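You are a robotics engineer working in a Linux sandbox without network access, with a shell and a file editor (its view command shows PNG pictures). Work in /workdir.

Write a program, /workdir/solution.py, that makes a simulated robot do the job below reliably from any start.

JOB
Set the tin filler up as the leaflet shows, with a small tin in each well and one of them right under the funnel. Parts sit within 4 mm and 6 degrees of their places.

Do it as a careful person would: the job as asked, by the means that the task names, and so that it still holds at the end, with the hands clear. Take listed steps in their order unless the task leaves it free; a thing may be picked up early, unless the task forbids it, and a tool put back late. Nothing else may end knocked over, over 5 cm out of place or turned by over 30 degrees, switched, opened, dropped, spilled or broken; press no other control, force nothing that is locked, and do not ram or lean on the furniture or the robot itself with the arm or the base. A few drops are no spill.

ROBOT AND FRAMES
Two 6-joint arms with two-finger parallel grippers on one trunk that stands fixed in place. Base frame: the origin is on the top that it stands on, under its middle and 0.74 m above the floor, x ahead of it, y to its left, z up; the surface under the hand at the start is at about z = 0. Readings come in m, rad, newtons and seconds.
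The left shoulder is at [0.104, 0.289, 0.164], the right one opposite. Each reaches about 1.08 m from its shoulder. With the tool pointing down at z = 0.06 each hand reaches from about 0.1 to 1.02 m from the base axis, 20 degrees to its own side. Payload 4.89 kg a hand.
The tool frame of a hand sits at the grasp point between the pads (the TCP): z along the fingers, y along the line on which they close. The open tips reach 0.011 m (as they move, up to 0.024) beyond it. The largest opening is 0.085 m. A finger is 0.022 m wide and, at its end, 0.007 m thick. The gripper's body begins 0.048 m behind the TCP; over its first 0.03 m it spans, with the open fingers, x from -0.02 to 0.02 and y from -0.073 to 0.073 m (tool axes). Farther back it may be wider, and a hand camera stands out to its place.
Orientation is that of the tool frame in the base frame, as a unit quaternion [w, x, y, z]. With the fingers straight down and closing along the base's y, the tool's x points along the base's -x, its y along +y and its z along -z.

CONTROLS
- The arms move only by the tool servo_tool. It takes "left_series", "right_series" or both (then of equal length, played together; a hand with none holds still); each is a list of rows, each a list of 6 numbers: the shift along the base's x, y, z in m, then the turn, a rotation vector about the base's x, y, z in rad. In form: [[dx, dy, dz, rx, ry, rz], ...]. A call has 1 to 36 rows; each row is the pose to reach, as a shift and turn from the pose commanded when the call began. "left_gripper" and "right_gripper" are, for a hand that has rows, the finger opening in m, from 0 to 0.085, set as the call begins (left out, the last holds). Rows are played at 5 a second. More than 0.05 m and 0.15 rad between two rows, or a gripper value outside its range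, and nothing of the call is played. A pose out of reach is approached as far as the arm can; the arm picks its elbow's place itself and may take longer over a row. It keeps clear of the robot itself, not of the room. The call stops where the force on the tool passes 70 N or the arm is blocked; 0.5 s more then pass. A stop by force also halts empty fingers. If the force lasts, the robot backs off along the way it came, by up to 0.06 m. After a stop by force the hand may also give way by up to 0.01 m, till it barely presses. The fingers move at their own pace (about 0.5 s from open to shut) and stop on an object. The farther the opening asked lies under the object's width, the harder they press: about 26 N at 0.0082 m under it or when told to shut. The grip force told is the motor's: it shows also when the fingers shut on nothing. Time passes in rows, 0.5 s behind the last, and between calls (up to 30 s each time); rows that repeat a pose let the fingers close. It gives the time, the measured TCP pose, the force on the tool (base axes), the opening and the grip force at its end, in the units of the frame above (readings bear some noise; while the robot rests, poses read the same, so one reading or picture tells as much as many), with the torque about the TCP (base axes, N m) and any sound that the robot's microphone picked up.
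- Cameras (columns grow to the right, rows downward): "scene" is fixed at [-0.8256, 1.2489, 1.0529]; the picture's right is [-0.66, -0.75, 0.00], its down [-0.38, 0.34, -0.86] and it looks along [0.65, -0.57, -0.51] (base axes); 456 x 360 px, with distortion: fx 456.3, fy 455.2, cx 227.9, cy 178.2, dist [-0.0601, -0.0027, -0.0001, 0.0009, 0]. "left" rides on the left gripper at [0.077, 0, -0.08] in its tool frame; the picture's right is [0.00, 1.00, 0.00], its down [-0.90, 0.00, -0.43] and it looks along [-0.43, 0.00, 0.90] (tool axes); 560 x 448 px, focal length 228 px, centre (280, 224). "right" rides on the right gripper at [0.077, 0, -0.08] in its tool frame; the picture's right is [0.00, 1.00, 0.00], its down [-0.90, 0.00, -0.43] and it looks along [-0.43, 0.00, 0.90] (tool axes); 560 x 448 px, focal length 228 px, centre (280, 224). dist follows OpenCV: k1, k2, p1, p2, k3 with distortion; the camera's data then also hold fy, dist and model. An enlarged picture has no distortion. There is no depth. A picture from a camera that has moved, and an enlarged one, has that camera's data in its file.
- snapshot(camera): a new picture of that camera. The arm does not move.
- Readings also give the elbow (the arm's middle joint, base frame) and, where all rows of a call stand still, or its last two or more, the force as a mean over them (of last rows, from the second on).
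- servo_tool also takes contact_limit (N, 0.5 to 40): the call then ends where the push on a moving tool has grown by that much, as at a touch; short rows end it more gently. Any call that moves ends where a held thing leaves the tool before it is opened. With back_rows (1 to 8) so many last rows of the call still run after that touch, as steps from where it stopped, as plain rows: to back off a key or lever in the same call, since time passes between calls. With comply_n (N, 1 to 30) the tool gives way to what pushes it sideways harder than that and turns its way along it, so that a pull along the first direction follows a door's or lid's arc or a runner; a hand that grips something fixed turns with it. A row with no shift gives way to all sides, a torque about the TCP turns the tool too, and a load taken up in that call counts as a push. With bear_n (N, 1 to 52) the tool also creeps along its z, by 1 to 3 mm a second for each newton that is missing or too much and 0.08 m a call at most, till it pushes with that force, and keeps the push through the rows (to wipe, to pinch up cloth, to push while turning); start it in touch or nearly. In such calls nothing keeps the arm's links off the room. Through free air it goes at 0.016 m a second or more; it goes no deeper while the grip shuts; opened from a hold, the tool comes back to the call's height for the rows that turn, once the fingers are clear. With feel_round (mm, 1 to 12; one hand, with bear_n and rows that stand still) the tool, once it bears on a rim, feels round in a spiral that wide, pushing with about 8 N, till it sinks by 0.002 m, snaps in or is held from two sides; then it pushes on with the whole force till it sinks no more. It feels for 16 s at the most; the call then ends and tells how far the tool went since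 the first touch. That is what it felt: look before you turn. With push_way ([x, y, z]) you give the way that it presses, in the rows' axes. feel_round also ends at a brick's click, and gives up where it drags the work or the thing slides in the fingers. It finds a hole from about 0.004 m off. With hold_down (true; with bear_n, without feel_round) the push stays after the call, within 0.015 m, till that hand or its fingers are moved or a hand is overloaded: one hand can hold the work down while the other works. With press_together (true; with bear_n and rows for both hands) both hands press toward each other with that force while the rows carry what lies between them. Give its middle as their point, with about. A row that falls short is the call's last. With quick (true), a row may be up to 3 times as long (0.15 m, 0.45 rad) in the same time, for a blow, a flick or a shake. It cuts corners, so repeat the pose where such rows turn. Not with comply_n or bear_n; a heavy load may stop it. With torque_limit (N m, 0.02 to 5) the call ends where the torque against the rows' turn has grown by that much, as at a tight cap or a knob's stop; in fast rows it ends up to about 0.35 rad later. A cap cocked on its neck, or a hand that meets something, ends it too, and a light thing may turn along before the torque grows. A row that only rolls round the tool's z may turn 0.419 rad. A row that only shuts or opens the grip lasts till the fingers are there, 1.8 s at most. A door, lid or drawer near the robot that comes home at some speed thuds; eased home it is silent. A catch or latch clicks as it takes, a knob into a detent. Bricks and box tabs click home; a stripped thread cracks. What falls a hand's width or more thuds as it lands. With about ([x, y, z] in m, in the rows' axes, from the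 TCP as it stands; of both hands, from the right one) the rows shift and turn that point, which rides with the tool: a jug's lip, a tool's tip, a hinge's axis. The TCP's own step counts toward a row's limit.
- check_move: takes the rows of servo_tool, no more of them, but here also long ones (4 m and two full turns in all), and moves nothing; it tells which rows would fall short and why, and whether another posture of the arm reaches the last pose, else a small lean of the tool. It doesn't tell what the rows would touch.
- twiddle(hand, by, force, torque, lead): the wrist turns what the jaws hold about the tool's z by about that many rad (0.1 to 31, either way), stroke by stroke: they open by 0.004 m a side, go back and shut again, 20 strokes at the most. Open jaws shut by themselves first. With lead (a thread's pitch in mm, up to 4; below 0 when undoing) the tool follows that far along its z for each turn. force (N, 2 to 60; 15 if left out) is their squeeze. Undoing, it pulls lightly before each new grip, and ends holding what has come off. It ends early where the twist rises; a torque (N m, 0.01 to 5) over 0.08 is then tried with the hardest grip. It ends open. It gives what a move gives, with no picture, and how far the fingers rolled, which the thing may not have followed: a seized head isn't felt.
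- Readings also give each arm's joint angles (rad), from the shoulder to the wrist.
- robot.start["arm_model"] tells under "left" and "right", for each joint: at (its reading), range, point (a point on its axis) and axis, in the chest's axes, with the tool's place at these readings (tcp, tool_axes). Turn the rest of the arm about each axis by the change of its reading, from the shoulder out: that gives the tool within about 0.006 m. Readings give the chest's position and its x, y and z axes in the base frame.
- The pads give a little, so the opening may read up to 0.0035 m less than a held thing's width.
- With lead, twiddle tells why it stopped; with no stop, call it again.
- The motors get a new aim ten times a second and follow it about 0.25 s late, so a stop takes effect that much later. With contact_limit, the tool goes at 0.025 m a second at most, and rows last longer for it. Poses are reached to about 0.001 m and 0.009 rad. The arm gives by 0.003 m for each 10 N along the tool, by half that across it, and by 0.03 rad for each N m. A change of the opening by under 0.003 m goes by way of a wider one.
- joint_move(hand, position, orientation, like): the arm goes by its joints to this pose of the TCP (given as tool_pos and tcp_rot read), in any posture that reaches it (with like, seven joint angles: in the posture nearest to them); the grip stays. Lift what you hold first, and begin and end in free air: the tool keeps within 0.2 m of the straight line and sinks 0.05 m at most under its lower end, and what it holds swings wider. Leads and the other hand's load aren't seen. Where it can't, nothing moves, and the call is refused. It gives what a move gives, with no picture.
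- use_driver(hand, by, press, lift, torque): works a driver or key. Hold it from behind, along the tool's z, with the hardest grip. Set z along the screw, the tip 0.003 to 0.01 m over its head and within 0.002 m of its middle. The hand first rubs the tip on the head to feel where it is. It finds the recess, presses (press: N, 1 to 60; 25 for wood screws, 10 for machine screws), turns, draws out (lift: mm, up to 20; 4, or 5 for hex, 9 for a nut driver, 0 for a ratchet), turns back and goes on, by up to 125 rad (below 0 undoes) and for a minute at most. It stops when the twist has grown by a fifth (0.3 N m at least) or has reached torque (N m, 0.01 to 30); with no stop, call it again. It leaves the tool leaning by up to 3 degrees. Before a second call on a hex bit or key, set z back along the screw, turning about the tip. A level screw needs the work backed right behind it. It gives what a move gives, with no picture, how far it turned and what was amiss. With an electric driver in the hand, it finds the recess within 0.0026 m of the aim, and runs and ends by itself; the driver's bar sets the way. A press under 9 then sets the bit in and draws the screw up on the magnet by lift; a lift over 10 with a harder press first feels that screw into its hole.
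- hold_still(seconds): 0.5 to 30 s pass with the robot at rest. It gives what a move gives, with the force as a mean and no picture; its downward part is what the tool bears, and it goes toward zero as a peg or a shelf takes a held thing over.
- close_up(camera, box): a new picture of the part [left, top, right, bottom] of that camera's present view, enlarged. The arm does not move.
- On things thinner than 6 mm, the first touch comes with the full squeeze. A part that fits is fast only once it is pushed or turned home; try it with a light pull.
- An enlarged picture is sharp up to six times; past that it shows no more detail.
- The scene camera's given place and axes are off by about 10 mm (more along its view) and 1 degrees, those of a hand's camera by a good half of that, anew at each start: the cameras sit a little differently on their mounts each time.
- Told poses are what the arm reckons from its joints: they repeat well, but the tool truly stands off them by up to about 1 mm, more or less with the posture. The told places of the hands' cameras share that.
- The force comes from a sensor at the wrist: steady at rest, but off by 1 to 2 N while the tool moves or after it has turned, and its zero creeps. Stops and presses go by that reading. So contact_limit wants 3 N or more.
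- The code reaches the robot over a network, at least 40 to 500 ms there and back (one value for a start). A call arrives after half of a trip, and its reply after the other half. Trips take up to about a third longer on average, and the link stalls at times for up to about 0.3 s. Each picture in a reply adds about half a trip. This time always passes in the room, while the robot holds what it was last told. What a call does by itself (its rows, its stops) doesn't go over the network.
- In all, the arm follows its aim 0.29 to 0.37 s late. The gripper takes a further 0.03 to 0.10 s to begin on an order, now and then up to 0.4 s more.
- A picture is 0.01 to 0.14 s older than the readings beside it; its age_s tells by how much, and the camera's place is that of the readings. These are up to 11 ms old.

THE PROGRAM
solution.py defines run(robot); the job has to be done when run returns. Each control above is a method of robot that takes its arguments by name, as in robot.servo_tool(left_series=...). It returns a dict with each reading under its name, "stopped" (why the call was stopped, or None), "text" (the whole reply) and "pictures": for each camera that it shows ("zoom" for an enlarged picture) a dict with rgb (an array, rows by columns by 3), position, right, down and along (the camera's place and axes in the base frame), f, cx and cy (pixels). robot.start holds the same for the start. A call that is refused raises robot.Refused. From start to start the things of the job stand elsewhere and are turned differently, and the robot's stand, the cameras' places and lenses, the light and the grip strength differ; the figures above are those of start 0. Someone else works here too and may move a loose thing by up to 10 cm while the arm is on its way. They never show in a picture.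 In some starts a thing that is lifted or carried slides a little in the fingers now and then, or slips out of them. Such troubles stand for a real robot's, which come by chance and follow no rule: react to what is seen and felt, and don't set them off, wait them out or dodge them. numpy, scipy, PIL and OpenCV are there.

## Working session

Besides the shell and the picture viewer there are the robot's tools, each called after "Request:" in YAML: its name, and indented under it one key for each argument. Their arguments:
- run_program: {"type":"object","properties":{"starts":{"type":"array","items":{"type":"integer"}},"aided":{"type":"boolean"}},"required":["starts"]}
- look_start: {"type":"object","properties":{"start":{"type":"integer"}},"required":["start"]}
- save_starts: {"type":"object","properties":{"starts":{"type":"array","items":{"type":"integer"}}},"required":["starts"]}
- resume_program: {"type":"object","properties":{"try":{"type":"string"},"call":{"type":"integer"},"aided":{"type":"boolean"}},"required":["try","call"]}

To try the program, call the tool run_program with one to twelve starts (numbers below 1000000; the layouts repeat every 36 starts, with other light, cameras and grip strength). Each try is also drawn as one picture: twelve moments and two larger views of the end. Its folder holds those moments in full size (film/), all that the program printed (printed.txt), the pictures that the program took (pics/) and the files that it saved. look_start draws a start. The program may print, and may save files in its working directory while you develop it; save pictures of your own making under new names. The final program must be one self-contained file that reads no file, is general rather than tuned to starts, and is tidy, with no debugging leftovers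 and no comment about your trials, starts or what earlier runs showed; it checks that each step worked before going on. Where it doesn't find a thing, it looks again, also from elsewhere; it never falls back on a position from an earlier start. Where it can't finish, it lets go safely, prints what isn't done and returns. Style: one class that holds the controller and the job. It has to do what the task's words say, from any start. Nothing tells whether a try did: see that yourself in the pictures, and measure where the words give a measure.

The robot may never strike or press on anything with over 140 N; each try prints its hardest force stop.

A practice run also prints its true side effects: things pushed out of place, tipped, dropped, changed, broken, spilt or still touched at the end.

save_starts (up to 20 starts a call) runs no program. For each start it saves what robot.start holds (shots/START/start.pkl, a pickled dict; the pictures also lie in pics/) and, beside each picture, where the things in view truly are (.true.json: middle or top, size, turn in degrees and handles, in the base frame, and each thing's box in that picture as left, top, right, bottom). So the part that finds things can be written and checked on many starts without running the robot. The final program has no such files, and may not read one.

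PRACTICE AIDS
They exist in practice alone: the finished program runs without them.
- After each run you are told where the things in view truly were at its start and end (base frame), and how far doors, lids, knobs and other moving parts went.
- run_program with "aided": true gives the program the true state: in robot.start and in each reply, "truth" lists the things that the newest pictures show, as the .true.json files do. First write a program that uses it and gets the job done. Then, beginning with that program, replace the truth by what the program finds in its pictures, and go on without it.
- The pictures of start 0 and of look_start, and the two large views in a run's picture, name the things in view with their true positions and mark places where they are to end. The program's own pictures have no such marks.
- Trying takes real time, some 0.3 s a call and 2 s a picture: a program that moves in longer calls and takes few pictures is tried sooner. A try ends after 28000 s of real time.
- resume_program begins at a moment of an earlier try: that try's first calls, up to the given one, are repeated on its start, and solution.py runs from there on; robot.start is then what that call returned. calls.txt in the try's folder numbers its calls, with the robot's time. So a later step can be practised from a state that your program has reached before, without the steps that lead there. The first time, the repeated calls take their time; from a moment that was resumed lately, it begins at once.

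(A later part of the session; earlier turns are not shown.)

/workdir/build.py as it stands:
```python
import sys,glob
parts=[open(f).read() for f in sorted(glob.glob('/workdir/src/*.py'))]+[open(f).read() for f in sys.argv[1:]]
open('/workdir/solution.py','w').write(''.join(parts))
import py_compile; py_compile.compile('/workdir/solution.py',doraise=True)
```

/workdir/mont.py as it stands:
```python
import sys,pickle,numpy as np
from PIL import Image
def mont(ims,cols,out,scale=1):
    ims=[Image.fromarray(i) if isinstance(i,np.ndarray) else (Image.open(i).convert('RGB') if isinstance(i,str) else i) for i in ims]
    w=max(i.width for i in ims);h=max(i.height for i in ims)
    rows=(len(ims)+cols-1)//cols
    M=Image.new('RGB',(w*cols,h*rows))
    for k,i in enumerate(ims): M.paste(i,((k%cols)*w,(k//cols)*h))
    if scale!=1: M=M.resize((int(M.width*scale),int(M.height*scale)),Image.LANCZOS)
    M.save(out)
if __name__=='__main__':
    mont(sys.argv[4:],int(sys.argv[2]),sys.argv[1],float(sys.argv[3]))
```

```bash
cd /workdir && wc -l src/*.py dev_tail.py dv.py build.py && cat src/a_arm.py src/b_shape.py
```

```text
  210 src/a_arm.py
   81 src/b_shape.py
   97 src/c_parts.py
  187 src/d_vision.py
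  188 src/e_search.py
  254 src/f_control.py
  160 src/g_look.py
  199 src/h_job.py
   83 dev_tail.py
   48 dv.py
    4 build.py
 1511 total
"""Sets up the tin filler: turntable, three tins, two posts, bridge, funnel, plunger."""
import itertools
from types import SimpleNamespace as Record

import cv2
import numpy as np
from scipy.spatial import cKDTree
from scipy.spatial.distance import cdist
from scipy.spatial.transform import Rotation

# ---------------------------------------------------------------- poses (4 x 4 matrices)

HANDS = ("left", "right")
OTHER = {"left": "right", "right": "left"}
EX, EY, UP = np.eye(3)


def unit(v):
    return v / np.maximum(np.linalg.norm(v, axis=-1, keepdims=True), 1e-12)


def turn(rotvec):
    return Rotation.from_rotvec(rotvec).as_matrix()


def pose(place=(0, 0, 0), axes=np.eye(3)):
    out = np.eye(4)
    out[:3, :3], out[:3, 3] = axes, place
    return out


def inverse(frame):
    return pose(-frame[:3, :3].T @ frame[:3, 3], frame[:3, :3].T)


def apply(frame, points):
    return np.asarray(points, float) @ frame[:3, :3].T + frame[:3, 3]


def shifted(frame, by):
    return pose(frame[:3, 3] + by, frame[:3, :3])


def difference(start, goal):
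    """The shift and the rotation vector, in base axes, that take one pose to another."""
    spin = Rotation.from_matrix(goal[:3, :3] @ start[:3, :3].T).as_rotvec()
    return np.r_[goal[:3, 3] - start[:3, 3], spin]


def stepped(frame, step):
    return pose(frame[:3, 3] + step[:3], turn(step[3:]) @ frame[:3, :3])


def swing(a, b):
    """The shortest rotation that takes direction a to direction b."""
    axis = np.cross(a, b)
    if np.linalg.norm(axis) < 1e-9:
        axis = np.cross(a, EY if abs(a[1]) < 0.9 else EX) * 1e-9
    return turn(unit(axis) * np.arctan2(np.linalg.norm(axis), np.dot(a, b)))


def heading(angle):
    return np.array([np.cos(angle), np.sin(angle), 0.0])


def tilt_of(frame):
    return np.arccos(np.clip(frame[2, 2], -1, 1))


def yaw_of(frame):
    return np.arctan2(frame[1, 0], frame[0, 0])


def tool_down(yaw=0.0, pitch=0.0):
    """Tool axes: fingers down, the camera facing along yaw, the fingers pitched towards there."""
    return turn(UP * yaw) @ turn(-EY * pitch) @ np.diag([-1.0, 1.0, -1.0])


def apart(a, b, distance, angle):
    """How far two poses differ, in units of a distance or of an angle, whichever gives more."""
    step = difference(a, b)
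    return max(np.linalg.norm(step[:3]) / distance, np.linalg.norm(step[3:]) / angle)


# ---------------------------------------------------------------- the arms

ARM_FOOT = np.array([0.06, -0.42, 0.164])  # the right arm; the left one is its mirror image
UPPER_ARM, FOREARM, WRIST_SIDE, WRIST_LINK, HAND_LENGTH = 0.425, 0.392, 0.134, 0.1, 0.242
JOINT_LOW = np.array([-1.7, -1.3, 0.3, -1.0, 0.4, -2.95])
JOINT_HIGH = np.array([1.9, 1.8, 2.78, 4.6, 2.74, 2.95])
MAST = [((0, 0, -0.01), (0, 0, 0.02), 0.055), ((0, 0, 0.07), (-0.12, 0, 0.08), 0.045),
        ((-0.02, 0, 0.09), (-0.115, 0, 1.0), 0.035), ((-0.1, 0, 0.92), (0, 0, 1.1), 0.08)]
MAST_BALLS = np.array([[*centre, radius] for a, b, radius in MAST
                       for centre in np.linspace(a, b, int(np.linalg.norm(np.subtract(a, b)) / radius) + 2)])
OPEN = 0.085
CAMERA_MOUNT = pose([0.077, 0, -0.08], np.array([[0, -0.9034, -0.4288], [1, 0, 0], [0, -0.4288, 0.9034]]))


def mirrored(hand, frames):
    flip = np.array([1.0, -1.0 if hand == "left" else 1.0, 1.0, 1.0])
    return frames * flip[:, None] * flip


def arm_chain(hand, joints):
    """For rows of joint angles: the tool poses, and the links as (start, end, radius)."""
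    q = np.atleast_2d(joints).T[:, :, None]
    ahead, side = np.cos(q[0]) * EX + np.sin(q[0]) * EY, np.cos(q[0]) * EY - np.sin(q[0]) * EX

    def leaning(angle):
        return np.sin(angle) * ahead + np.cos(angle) * UP

    foot = ARM_FOOT + 0 * ahead
    elbow = foot + UPPER_ARM * leaning(q[1])
    wrist = elbow + FOREARM * leaning(q[1] + q[2])
    out, top = leaning(q[1] + q[2] - q[3] + np.pi / 2), leaning(q[1] + q[2] - q[3])
    knuckle = wrist + WRIST_SIDE * side
    centre = knuckle + WRIST_LINK * out
    z = np.cos(q[4]) * side - np.sin(q[4]) * top
    x = -np.cos(q[5]) * out - np.sin(q[5]) * np.cross(z, out)
    tools = np.tile(np.eye(4), (len(z), 1, 1))
    tools[:, :3] = np.stack([x, np.cross(z, x), z, centre + HAND_LENGTH * z], axis=2)
    links = [(foot - 0.15 * UP, foot - 0.12 * UP, 0.077), (foot - 0.08 * UP, foot + 0.025 * UP, 0.062),
             (foot + 0.04 * side, foot + 0.158 * side, 0.061),
             (foot + 0.138 * side, elbow + 0.138 * side, 0.052),
             (elbow + 0.02 * side, elbow + 0.155 * side, 0.06),
             (elbow + 0.007 * side, wrist + 0.007 * side, 0.042),
             (wrist - 0.015 * side, knuckle, 0.042), (knuckle - 0.02 * out, centre, 0.042),
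             (centre - 0.02 * z, centre + 0.085 * z, 0.044)]
    flip = np.array([1.0, -1.0 if hand == "left" else 1.0, 1.0])
    return mirrored(hand, tools), [(a * flip, b * flip, radius) for a, b, radius in links]


def arm_joints(hand, tools):
    """Elbow-up joint angles for tool poses; NaN where a pose is out of the arm's range."""
    tools = mirrored(hand, np.reshape(tools, (-1, 4, 4)))
    x, z = tools[:, :3, 0], tools[:, :3, 2]
    centre = tools[:, :3, 3] - HAND_LENGTH * z - ARM_FOOT
    with np.errstate(invalid="ignore", divide="ignore"):
        pan = np.arctan2(centre[:, 1], centre[:, 0]) - np.arcsin(WRIST_SIDE / np.hypot(*centre.T[:2]))
        ahead = np.stack([np.cos(pan), np.sin(pan), 0 * pan], 1)
        side = np.cross(UP, ahead)
        across = (z * side).sum(1)
        top = unit(across[:, None] * side - z)
        out = np.cross(side, top)
        roll = np.arctan2(-(x * np.cross(z, out)).sum(1), -(x * out).sum(1))
        wrist = centre - WRIST_LINK * out
        far, high = (wrist * ahead).sum(1), wrist[:, 2]
        bend = np.arccos((far ** 2 + high ** 2 - UPPER_ARM ** 2 - FOREARM ** 2) / (2 * UPPER_ARM * FOREARM))
        lift = np.arctan2(far, high) - np.arctan2(FOREARM * np.sin(bend), UPPER_ARM + FOREARM * np.cos(bend))
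        pitch = lift + bend - np.arctan2((top * ahead).sum(1), top[:, 2])
        joints = np.stack([pan, lift, bend, pitch, np.arccos(across), roll], 1)
        joints[~((joints >= JOINT_LOW) & (joints <= JOINT_HIGH)).all(1)] = np.nan
    return joints


def wrist_lead(joints):
    """How far the wrist stands ahead of the arm's foot; near zero the arm may tip into another posture."""
    _, lift, bend, pitch, _, _ = np.transpose(joints)
    return UPPER_ARM * np.sin(lift) + FOREARM * np.sin(lift + bend) + WRIST_LINK * np.cos(lift + bend - pitch)


def finger_tip(width):
    """How far the finger tips stand beyond the TCP at this opening."""
    return np.sqrt(0.0575 ** 2 - (width / 2 - 0.0057) ** 2) - 0.033


def hand_balls(width):
    """Balls (x, y, z, radius) in the tool frame that cover the gripper and its camera."""
    tip, half = finger_tip(width), width / 2
    crank = 0.67 - 0.8 * width / 0.085
    outer = (0.0306 + 0.0318 * np.cos(crank), 0.0318 * np.sin(crank) - 0.083)
    bars = [((half + 0.004, tip - 0.004), (half + 0.005, tip - 0.034), 6, (-0.007, 0, 0.007), 0.0045),
            ((half + 0.007, tip - 0.013), (half + 0.01, tip - 0.034), 4, (-0.005, 0.005), 0.005),
            ((half + 0.0085, tip - 0.042), (half + 0.0255, tip - 0.05), 3, (-0.007, 0.007), 0.008),
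            ((half + 0.0075, tip - 0.0445), (0.0132, -0.077), 6, (-0.013, 0, 0.013), 0.007),
            ((half + 0.0235, tip - 0.053), outer, 5, (-0.004, 0.004), 0.009),
            ((0.033, -0.083), outer, 3, (0,), 0.012)]
    balls = [(x, sign * y, z, radius) for a, b, count, xs, radius in bars
             for y, z in np.linspace(a, b, count) for x in xs for sign in (-1, 1)]
    balls += [(0, 0, -0.1, 0.039), (0, 0, -0.125, 0.041), (0.053, 0, -0.114, 0.018)]
    balls += [(-0.047, y, z, 0.017) for y in (-0.012, 0.012) for z in (-0.089, -0.108)]
    balls += [(0.081 + 0.9 * a, b, -0.096 + 0.43 * a, 0.018) for a in (-0.008, 0.008) for b in (-0.01, 0.01)]
    return np.array(balls)


def load_balls(form, grip):
    """Balls in the tool frame that cover a held shape."""
    points = form.skin[np.unique(np.round(form.skin / 0.014), axis=0, return_index=True)[1]]
    return np.c_[apply(grip, points), np.full(len(points), 0.008)]


def arm_balls(hand, joints, carried):
    """Centres (rows, balls, 3), radii and link numbers of balls that cover an arm and its hand."""
    tools, links = arm_chain(hand, joints)
    centres, radii, owners = [], [], []
    for number, (a, b, radius) in enumerate(links):
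        count = int(np.linalg.norm(b[0] - a[0]) / (0.6 * radius)) + 2
        centres.append(np.linspace(a, b, count, axis=1))
        radii += [radius] * count
        owners += [number] * count
    centres.append(np.einsum("nij,bj->nbi", tools[:, :3, :3], carried[:, :3]) + tools[:, None, :3, 3])
    return np.concatenate(centres, 1), np.r_[radii, carried[:, 3]], np.r_[owners, [len(links)] * len(carried)]


def link_gap(centres, radii, link):
    """The least distance, for each row, between balls and a link."""
    a, b = (np.reshape(end, (-1, 1, 3)) for end in link[:2])
    share = np.clip(((centres - a) * (b - a)).sum(2) / ((b - a) ** 2).sum(2), 0, 1)
    return (np.linalg.norm(centres - a - share[..., None] * (b - a), axis=2) - radii).min(1) - link[2]


# ---------------------------------------------------------------- shapes and their outlines


def shape(lathes=(), boxes=(), spacing=2.0):
    """A rigid shape from turned solids (x, y, profile of r and z) and boxes (low, high), all in mm."""
    points, tangents, cones, skin = [], [], [], []
    for x, y, profile in lathes:
        for r, z in profile:
            if r > 0:
                rim = np.array([heading(a) for a in np.linspace(0, 2 * np.pi, int(6.3 * r / spacing) + 8)[1:]])
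                points.append([x, y, z] + r * rim)
                tangents.append(np.cross(UP, rim))
        for a, b in zip(profile, profile[1:]):
            cones.append((x, y, *a, *b))
            for r, z in np.linspace(a, b, int(np.hypot(*np.subtract(a, b)) / 4) + 2):
                skin.append([[x, y, z] + r * heading(t) for t in np.linspace(0, 2 * np.pi, int(1.6 * r) + 2)[1:]])
    for low, high in boxes:
        ticks = [np.linspace(a, b, int((b - a) / 5) + 2) for a, b in zip(low, high)]
        grid = np.array(list(itertools.product(*ticks)))
        skin.append(grid[((grid == low) | (grid == high)).any(1)])
        corners = np.array(list(itertools.product(*zip(low, high))), float)
        for a, b in itertools.combinations(corners, 2):
            if (a != b).sum() == 1:
                points.append(np.linspace(a, b, int(np.linalg.norm(b - a) / spacing) + 2)[1:-1])
                tangents.append(np.tile(unit(b - a), (len(points[-1]), 1)))
    skin = np.concatenate(skin) / 1000
    skin = skin[np.unique(np.round(skin / 0.002), axis=0, return_index=True)[1]]
    middle = (skin.min(0) + skin.max(0)) / 2 * (1 if boxes else UP)
    return Record(points=np.concatenate(points) / 1000, tangents=np.concatenate(tangents), skin=skin,
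                  cones=np.reshape(cones, (-1, 6)) / 1000, boxes=np.reshape(boxes, (-1, 2, 3)) / 1000,
                  spacing=spacing / 1000, middle=middle, radius=np.linalg.norm(skin - middle, axis=1).max(),
                  round=len(lathes) == 1 and not boxes, sketches=None)


def blocked(form, points, eye, skip=0.0007):
    """Which points the shape hides from the eye (all in the shape's frame)."""
    rays = unit(eye - points)
    hit = np.zeros(len(points), bool)
    with np.errstate(invalid="ignore", divide="ignore"):
        if len(form.cones):
            x, y, r0, z0, r1, z1 = form.cones.T
            px, py, pz = points[:, :1] - x, points[:, 1:2] - y, points[:, 2:] - z0
            dx, dy, dz = rays.T[:, :, None]
            flat = z0 == z1
            far = -pz / dz
            radius = np.hypot(px + far * dx, py + far * dy)
            hit |= (flat & (far > skip) & ((radius - r0) * (radius - r1) < 0)).any(1)
            slope = (r1 - r0) / np.where(flat, np.nan, z1 - z0)
            here, grow = r0 - 2e-5 + slope * pz, slope * dz
            a, b = dx ** 2 + dy ** 2 - grow ** 2, px * dx + py * dy - here * grow
            root = np.sqrt(b ** 2 - a * (px ** 2 + py ** 2 - here ** 2))
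            for far in ((-b + root) / a, (-b - root) / a):
                share = (pz + far * dz) / (z1 - z0)
                hit |= ((far > skip) & (share > 0) & (share < 1)).any(1)
        for low, high in form.boxes:
            a, b = (low - points) / rays, (high - points) / rays
            enter, leave = np.fmin(a, b).max(1), np.fmax(a, b).min(1)
            hit |= (leave > skip) & (leave > enter)
    return hit


def outline(form, eye):
    """Points and tangents of the edges and contours that the eye sees (in the shape's frame)."""
    points, tangents = [form.points], [form.tangents]
    for x, y, r0, z0, r1, z1 in form.cones:
        if z1 - z0 > 0.002:
            away = max(np.hypot(eye[0] - x, eye[1] - y), 1e-9)
            cosine = (r0 + (r1 - r0) * (eye[2] - z0) / (z1 - z0)) / away
            if abs(cosine) < 1:
                count = int(np.hypot(r1 - r0, z1 - z0) / form.spacing) + 1
                share = (np.arange(count)[:, None] + 0.5) / count
                for sign in (-1, 1):
                    out = heading(np.arctan2(eye[1] - y, eye[0] - x) + sign * np.arccos(cosine))
                    along = (r1 - r0) * out + (z1 - z0) * UP
                    points.append([x, y, z0] + r0 * out + share * along)
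                    tangents.append(np.tile(unit(along), (count, 1)))
    points, tangents = np.concatenate(points), np.concatenate(tangents)
    seen = ~blocked(form, points, eye)
    return points[seen], tangents[seen]
```

```bash
cd /workdir && cat src/c_parts.py src/d_vision.py
```

```text
# ---------------------------------------------------------------- the kit (shapes in mm)

SOCKET = [(13.3, 12), (13.3, 36), (10.3, 36), (8.3, 33.2), (8.3, 12)]
WELL = [(31, 4), (31, 12), (28.9, 12), (27, 10), (27, 4)]
EYELET = [(5.7, 0), (14.3, 0), (14.3, 12), (7.6, 12), (5.7, 9.6), (5.7, 0)]
WELLS = [50 * heading(angle) for angle in np.radians([90, 210, 330])]
TRAY = [((-116, -146, 0), (116, 146, 5)), ((-120, -150, 0), (120, -146, 11)), ((-120, 146, 0), (120, 150, 11)),
        ((-120, -150, 0), (-116, 150, 11)), ((116, -150, 0), (120, 150, 11))]
TRAY_TUBES = [(x, y, [(outer, 5), (outer, top), (inner, top), (inner, 5)]) for x, y, outer, inner, top in
              [(50, 90, 33, 28, 65), (50, -15, 30.2, 25.5, 89.5), (75, -110, 13, 9.8, 27), (15, -110, 13, 9.8, 27)]]
FORMS = {
    "base": shape([(-105, 50, SOCKET), (105, 50, SOCKET), (0, 0, [(5, 12), (5, 29.5), (3, 33), (0, 33)])],
                  [((-130, -92, 0), (130, 128, 12))]),
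    "plate": shape(boxes=[((-130, -110, 0), (130, 110, 12))], spacing=3),
    "turntable": shape([(0, 0, [(0, 0), (85, 0), (85, 4), (12, 4), (12, 44), (10, 46), (0, 46)])]
                       + [(x, y, WELL) for x, y, _ in WELLS], spacing=3),
    "tin": shape([(0, 0, [(0, 0), (25.2, 0), (25.9, 13.8), (25.6, 20), (24.3, 20), (24.3, 3), (23.3, 1.6), (0, 1.6)])]),
    "post": shape([(0, 0, [(0, 0), (6, 0), (8, 3), (8, 84), (5, 84), (5, 97.7), (3, 101), (0, 101)])], spacing=1),
    "bridge": shape([(0, 0, [(28.5, 0), (38.9, 0), (38.9, 12), (30.6, 12), (28.5, 9.5), (28.5, 0)]),
                     (105, 0, EYELET), (-105, 0, EYELET)],
                    [((37.3, -11, 0), (96, 11, 12)), ((-96, -11, 0), (-37.3, 11, 12))]),
    "funnel": shape([(0, 0, [(0, 0), (5, 0), (5, 18), (28, 58), (33, 58), (33, 62), (28, 62), (28, 105),
                             (26.3, 105), (25, 58), (0, 15)])]),
    "plunger": shape([(0, 0, [(0, 0), (1, 0), (3, 4), (3, 75), (22.4, 75), (24.5, 79), (24.5, 83), (28.8, 83),
                              (28.8, 86.2), (26.7, 88), (3, 88), (3, 96.5), (11, 96.5), (11.8, 98), (11.8, 112),
                              (8.5, 115), (0, 115)])], spacing=1.5),
    "grey tray": shape(TRAY_TUBES, TRAY + [((-100, y - 4, 5), (-40, y + 4, 17)) for y in (-65, 65)], spacing=4),
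    "black tray": shape(boxes=TRAY, spacing=4),
    "leaflet": shape(boxes=[((0, -210, -2), (297, 210, 0))], spacing=4),
}
LEAFLET_SLOPE = turn(-EY * np.radians(62.5))
FIXTURES = ("base", "leaflet", "grey tray", "black tray")
# The leaflet's steps in their order, with each part's places on the base (the tins': on the turntable).
SEATS = {"turntable": [(0, 0, 12)], "tin": [well + 4 * UP for well in WELLS], "post": [(-105, 50, 12), (105, 50, 12)],
         "bridge": [(0, 50, 96)], "funnel": [(0, 50, 50)], "plunger": [(0, 50, 72)]}
# How far above its place a part begins to go in, and the turn after which it looks the same (degrees).
ENTRY = {"turntable": 21, "tin": 8, "post": 24, "bridge": 17, "funnel": 20, "plunger": 25}
SYMMETRY = {"turntable": 120, "bridge": 180}
# Where the grey tray keeps parts upright.
HOLDERS = {"post": [(75, -110, 5), (15, -110, 5)], "funnel": [(50, 90, 7)], "plunger": [(50, -15, 7)]}
# Grips, the best first: x and z of the gripped spot, the width there, the room for the finger tips along
# and across the part's axis, and the angles between that axis and the fingers (degrees).
SLANTS = (45, 60, 30, 75, 90)
GRIPS = {
    "turntable": [(0, 36, 24, 17, 30, (0,)), (0, 38, 24, 11, 30, (0, 30, 45))],
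    "tin": [(0, 15, 52, 5.8, 30, (0,)), (0, 10, 52, 8, 30, (45, 135))],
    "post": [(0, 68, 16, 18, 30, (0,)), (0, 76, 16, 8, 30, (0,)), (0, 66, 16, 20, 6, SLANTS)],
    "bridge": [(0, 6, 78, 6, 30, (0,)), (0, 6, 78, 3.5, 30, (0,)), (55, 6, 22, 4, 30, (0,)), (-55, 6, 22, 4, 30, (0,)),
               (0, 6, 78, 6, 30, (15, 30))],
    "funnel": [(0, 85, 56, 15, 30, (0,)), (0, 85, 56, 19, 16, SLANTS), (0, 60, 66, 20, 20, (135,))],
    "plunger": [(0, 105, 23.6, 13, 30, (0,)), (0, 106, 23.6, 15.5, 14, SLANTS), (0, 106, 23.6, 15.5, 7, SLANTS),
                (0, 58, 6, 14, 14, (135,))],
}


def make_thing(kind, frame):
    return Record(kind=kind, form=FORMS[kind], pose=frame)


def middle_of(thing):
    return apply(thing.pose, thing.form.middle)


def skin_of(thing):
    return apply(thing.pose, thing.form.skin)


def without(things, *left_out):
    return [thing for thing in things if not any(thing is other for other in left_out)]


def seated_pose(thing, seat):
    """Of the poses that put a thing in a seat, the one nearest to its present orientation."""
    axes = swing(thing.pose[:3, 2], seat[:3, 2]) @ thing.pose[:3, :3]
    if thing.kind in SYMMETRY:
        period = np.radians(SYMMETRY[thing.kind])
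        axes = seat[:3, :3] @ turn(UP * period * round(yaw_of(seat[:3, :3].T @ axes) / period))
    return pose(seat[:3, 3], axes)


def sits_in(thing, seat):
    """Whether a thing is in a seat; the turntable also has to hold a well under the funnel's place."""
    centred = pose(thing.form.middle)
    return apart(thing.pose @ centred, seated_pose(thing, seat) @ centred, 0.0032,
                 0.04 if thing.kind == "turntable" else 0.085) < 1


def grips_of(kind):
    """The tool's poses in a part's frame, each with the width between the pads."""
    for x, z, width, along, across, leans in GRIPS[kind]:
        for lean in np.radians([sign * lean for lean in leans for sign in ((1, -1) if lean else (1,))]):
            sine, cosine = max(abs(np.sin(lean)), 1e-6), max(abs(np.cos(lean)), 1e-6)
            past = min((along - 11 * sine) / cosine, (across - 11 * cosine) / sine) / 1000
            tool = pose([x / 1000, 0, z / 1000], tool_down(0, lean)) @ pose(UP * (past - finger_tip(width / 1000)))
            yield tool, width / 1000

# ---------------------------------------------------------------- pictures and fitting

FOCAL, PICTURE = 227.6, np.array([560, 448])


def make_view(hand, picture, mount_fix, robot_balls):
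    """A picture with its camera, its tones (brightness, red-green, yellow-blue) and its edge tensor."""
    told = pose(picture["position"], Rotation.from_matrix(
        np.column_stack([picture["right"], picture["down"], picture["along"]])).as_matrix())
    red, green, blue = cv2.split(np.log(cv2.GaussianBlur(np.float32(picture["rgb"]), (0, 0), 0.9) + 20))
    tone = cv2.merge([(red + green + blue) / 3, red - green, (red + green) / 2 - blue])
    gx, gy = (cv2.Scharr(tone * np.float32([1, 1.5, 1.5]), -1, *way) / 32 for way in ((1, 0), (0, 1)))
    tensor = cv2.merge([(gx * gx).sum(2), (gx * gy).sum(2), (gy * gy).sum(2)])
    grain = np.sqrt(np.percentile(tensor[::3, ::3, 0] + tensor[::3, ::3, 2], 40))
    view = Record(hand=hand, camera=told @ mount_fix, f=picture["f"], tone=tone, tensor=tensor, grain=grain,
                  centre=np.array([picture["cx"], picture["cy"]]) - 0.5, robot_balls=robot_balls)
    mask_robot(view)
    return view


def mask_robot(view):
    """Works out for each pixel the depth up to which the robot leaves it in sight."""
    view.sight, view.ridges = np.full(view.tone.shape[:2], 9, np.float32), None
    centres, radii = apply(inverse(view.camera), view.robot_balls[:, :3]), view.robot_balls[:, 3] * 1.05 + 0.001
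    ring = np.array([heading(a) for a in np.linspace(0, 2 * np.pi, 14)[1:]])
    for index in np.argsort(-centres[:, 2]):
        centre, radius = centres[index], radii[index]
        away = np.linalg.norm(centre)
        if centre[2] > 0.005 and away > 1.2 * radius:
            rim = centre + ring @ swing(UP, centre / away).T * radius / np.sqrt(1 - (radius / away) ** 2)
            rim = rim[:, :2] / np.maximum(rim[:, 2:], 0.01) * view.f + view.centre
            cv2.fillConvexPoly(view.sight, rim.round().astype(np.int32), max(centre[2] - radius, 0))
    view.sight[:3] = view.sight[-3:] = view.sight[:, :3] = view.sight[:, -3:] = 0


def project(view, points):
    """Pixels and depths of points."""
    local = (points - view.camera[:3, 3]) @ view.camera[:3, :3]
    depth = np.maximum(local[..., 2], 1e-3)
    return local[..., :2] / depth[..., None] * view.f + view.centre, depth


def lookup(image, pixels):
    """The values of the nearest pixels; those of the border for what lies outside."""
    columns = np.clip(pixels[..., 0] + 0.5, 0, image.shape[1] - 1).astype(int)
    return image[np.clip(pixels[..., 1] + 0.5, 0, image.shape[0] - 1).astype(int), columns]


def in_sight(view, points):
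    pixels, depth = project(view, points)
    return lookup(view.sight, pixels) > depth


def edge_weight(view, strength):
    """0 for the picture's grain, towards 1 for a clear edge."""
    excess = np.maximum(strength - 1.5 * view.grain, 0) ** 2
    return excess / (excess + (0.004 + 1.5 * view.grain) ** 2)


def hidden(things, points, eye):
    """Which points the things hide from the eye."""
    out, rays = np.zeros(len(points), bool), unit(points - eye)
    for thing in things:
        near = ~out & (np.linalg.norm(np.cross(middle_of(thing) - eye, rays), axis=1) < thing.form.radius)
        if near.any():
            back = inverse(thing.pose)
            out[near] = blocked(thing.form, apply(back, points[near]), apply(back, eye), 0.003)
    return out


def edge_matches(view, form, frame, reach, others=(), most=500):
    """For each visible outline point: the picture's edges across it, as offsets in m and weights."""
    if not in_sight(view, apply(frame, form.skin[::7])).any():
        return None
    eye = view.camera[:3, 3]
    local, tangents = outline(form, apply(inverse(frame), eye))
    points, tangents = apply(frame, local), tangents @ frame[:3, :3].T
    keep = np.flatnonzero(in_sight(view, points))
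    keep = keep[np.linalg.norm(np.cross(tangents[keep], unit(points[keep] - eye)), axis=1) > 0.3]
    thinning = len(keep) // most + 1
    keep = keep[::thinning]
    keep = keep[~hidden(others, points[keep], eye)]
    if len(keep) < 8:
        return None
    points, tangents = points[keep], tangents[keep]
    pixels, depth = project(view, points)
    along = unit(project(view, points + 1e-4 * tangents)[0] - pixels)
    across = along[:, ::-1] * [1, -1]
    normals = unit(np.cross(tangents, points - eye))
    scale = ((project(view, points + 1e-4 * normals)[0] - pixels) * across).sum(1) / 1e-4
    span = int(min(reach * np.median(np.abs(scale)) + 3, 60))
    line = (pixels[:, None] + np.arange(-span, span + 1)[:, None] * across[:, None]).astype(np.float32)
    xx, xy, yy = cv2.split(cv2.remap(view.tensor, line, None, cv2.INTER_LINEAR))
    nx, ny = across.T[:, :, None]
    power = np.maximum(xx * nx * nx + 2 * xy * nx * ny + yy * ny * ny, 0)
    strength = np.sqrt(power)
    weight = edge_weight(view, strength) * (power / (xx + yy + 1e-12)) ** 6 * (lookup(view.sight, line) > depth[:, None])
    before, at, after = strength[:, :-2], strength[:, 1:-1], strength[:, 2:]
    weight = weight[:, 1:-1] * ((at > before) & (at >= after))
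    offset = np.arange(1 - span, span) + np.clip((after - before) / np.maximum(4 * at - 2 * before - 2 * after, 1e-9), -1, 1)
    best = np.argsort(-weight * (1 - 0.5 * np.abs(offset) / span), axis=1)[:, :5]
    return Record(points=points, local=local[keep], normals=normals, pixel=1 / np.abs(scale), pixels=pixels,
                  offsets=np.take_along_axis(offset, best, 1) / scale[:, None],
                  weights=np.take_along_axis(weight, best, 1), share=len(keep) * thinning / len(local))


def solve_matches(matches, slopes, pull, reach, starts=1):
    """The step, in units of its prior spread, that lays the most outline points on edges."""
    offsets, weights, pixel = (np.concatenate([getattr(m, key) for m in matches]).astype(np.float32)
                               for key in ("offsets", "weights", "pixel"))
    count = slopes.shape[1]
    spread = np.linalg.cholesky(np.linalg.inv(slopes.T @ slopes / (len(slopes) * (0.25 * reach) ** 2) + np.eye(count)))
    steps = np.random.default_rng(0).normal(size=(starts, count)) @ spread.T
    steps[0] = 0
    finest = np.hypot(0.00025, 0.5 * pixel)
    for width in np.geomspace(reach * (0.4 if starts == 1 else 0.2), 0.0001, 14):
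        sigma = np.hypot(width, finest).astype(np.float32)
        miss = (offsets - (steps @ slopes.T).astype(np.float32)[:, :, None]) / sigma[:, None]
        likely = weights * np.exp(-0.5 * np.minimum(miss * miss, 60))
        total = likely.sum(2)
        scale = 0.2 / ((total + 0.3) * sigma ** 2)
        normal = (slopes.T * (total * scale)[:, None]) @ slopes + np.eye(count)
        steps = np.linalg.solve(normal, (((likely * offsets).sum(2) * scale) @ slopes - pull)[..., None])[..., 0]
    return steps[np.argmax(likely.max(2).sum(1) - ((steps + pull) ** 2).sum(1))]


def agreement(match, aside=0.0):
    """For each outline point, how well it lies on an edge (0 to 1)."""
    sigma = np.hypot(0.0005, 0.7 * match.pixel)
    return (match.weights * np.exp(-0.5 * ((match.offsets - aside) / sigma[:, None]) ** 2)).max(1)


def freedom(shift, spin, axes=np.eye(3)):
    """The spreads of a pose along and about three axes, as columns of steps."""
    spreads = np.r_[np.ones(3) * shift, np.ones(3) * spin]
    return (np.kron(np.eye(2), axes) * spreads)[:, spreads > 0]


def fit(views, form, frame, free, reaches, others=(), pivot=None):
    """Lays a shape's outline on the edges in the views. Gives its pose and how well it agrees."""
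    gone = np.zeros(free.shape[1])
    pivot = form.middle if pivot is None else apply(inverse(frame), pivot)
    most = max(150, 1500 // max(len(views), 1))
    for reach in (*reaches, None):
        found = [edge_matches(view, form, frame, reach or 0.003, others, most) for view in views]
        matches = [match for match in found if match]
        if not matches:
            return Record(pose=frame, score=0.0, share=0.0, matches=found)
        if reach is None:
            return Record(pose=frame, score=np.concatenate([agreement(m) for m in matches]).mean(),
                          share=sum(m.share for m in matches), matches=found)
        about = apply(frame, pivot)
        slopes = np.concatenate([np.c_[m.normals, np.cross(m.points - about, m.normals)] for m in matches]) @ free
        step = solve_matches(matches, slopes, gone, reach, 16 if reach > 0.002 else 1)
        gone += step
        frame = shifted(pose((free @ step)[:3], turn((free @ step)[3:])) @ shifted(frame, -about), about)


def fit_cameras(views, things, camera_free, thing_free, reaches, others=()):
    """Corrects each hand's views, and the things' poses, so that they agree. Gives the corrections."""
    count = thing_free.shape[1]
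    gone, fixes = np.zeros(12 + count * len(things)), {hand: np.eye(4) for hand in HANDS}
    for reach in reaches:
        matches, slopes = [], []
        for view, (number, thing) in itertools.product(views, enumerate(things)):
            match = edge_matches(view, thing.form, thing.pose, reach, [*without(things, thing), *others], 300)
            if match:
                rows = np.zeros((len(match.points), len(gone)))
                local, normals = apply(inverse(view.camera), match.points), match.normals @ view.camera[:3, :3]
                first = 6 * HANDS.index(view.hand)
                rows[:, first:first + 6] = -np.c_[normals, np.cross(local, normals)] @ camera_free
                first, levers = 12 + count * number, match.points - thing.pose[:3, 3]
                rows[:, first:first + count] = np.c_[match.normals, np.cross(levers, match.normals)] @ thing_free
                matches.append(match)
                slopes.append(rows)
        if not matches:
            break
        step = solve_matches(matches, np.concatenate(slopes), gone, reach)
        gone += step
        moves = {hand: stepped(np.eye(4), camera_free @ part) for hand, part in zip(HANDS, step[:12].reshape(2, 6))}
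        fixes = {hand: fixes[hand] @ moves[hand] for hand in HANDS}
        for thing, part in zip(things, step[12:].reshape(len(things), count)):
            thing.pose = stepped(thing.pose, thing_free @ part)
        for view in views:
            view.camera = view.camera @ moves[view.hand]
    return fixes
```

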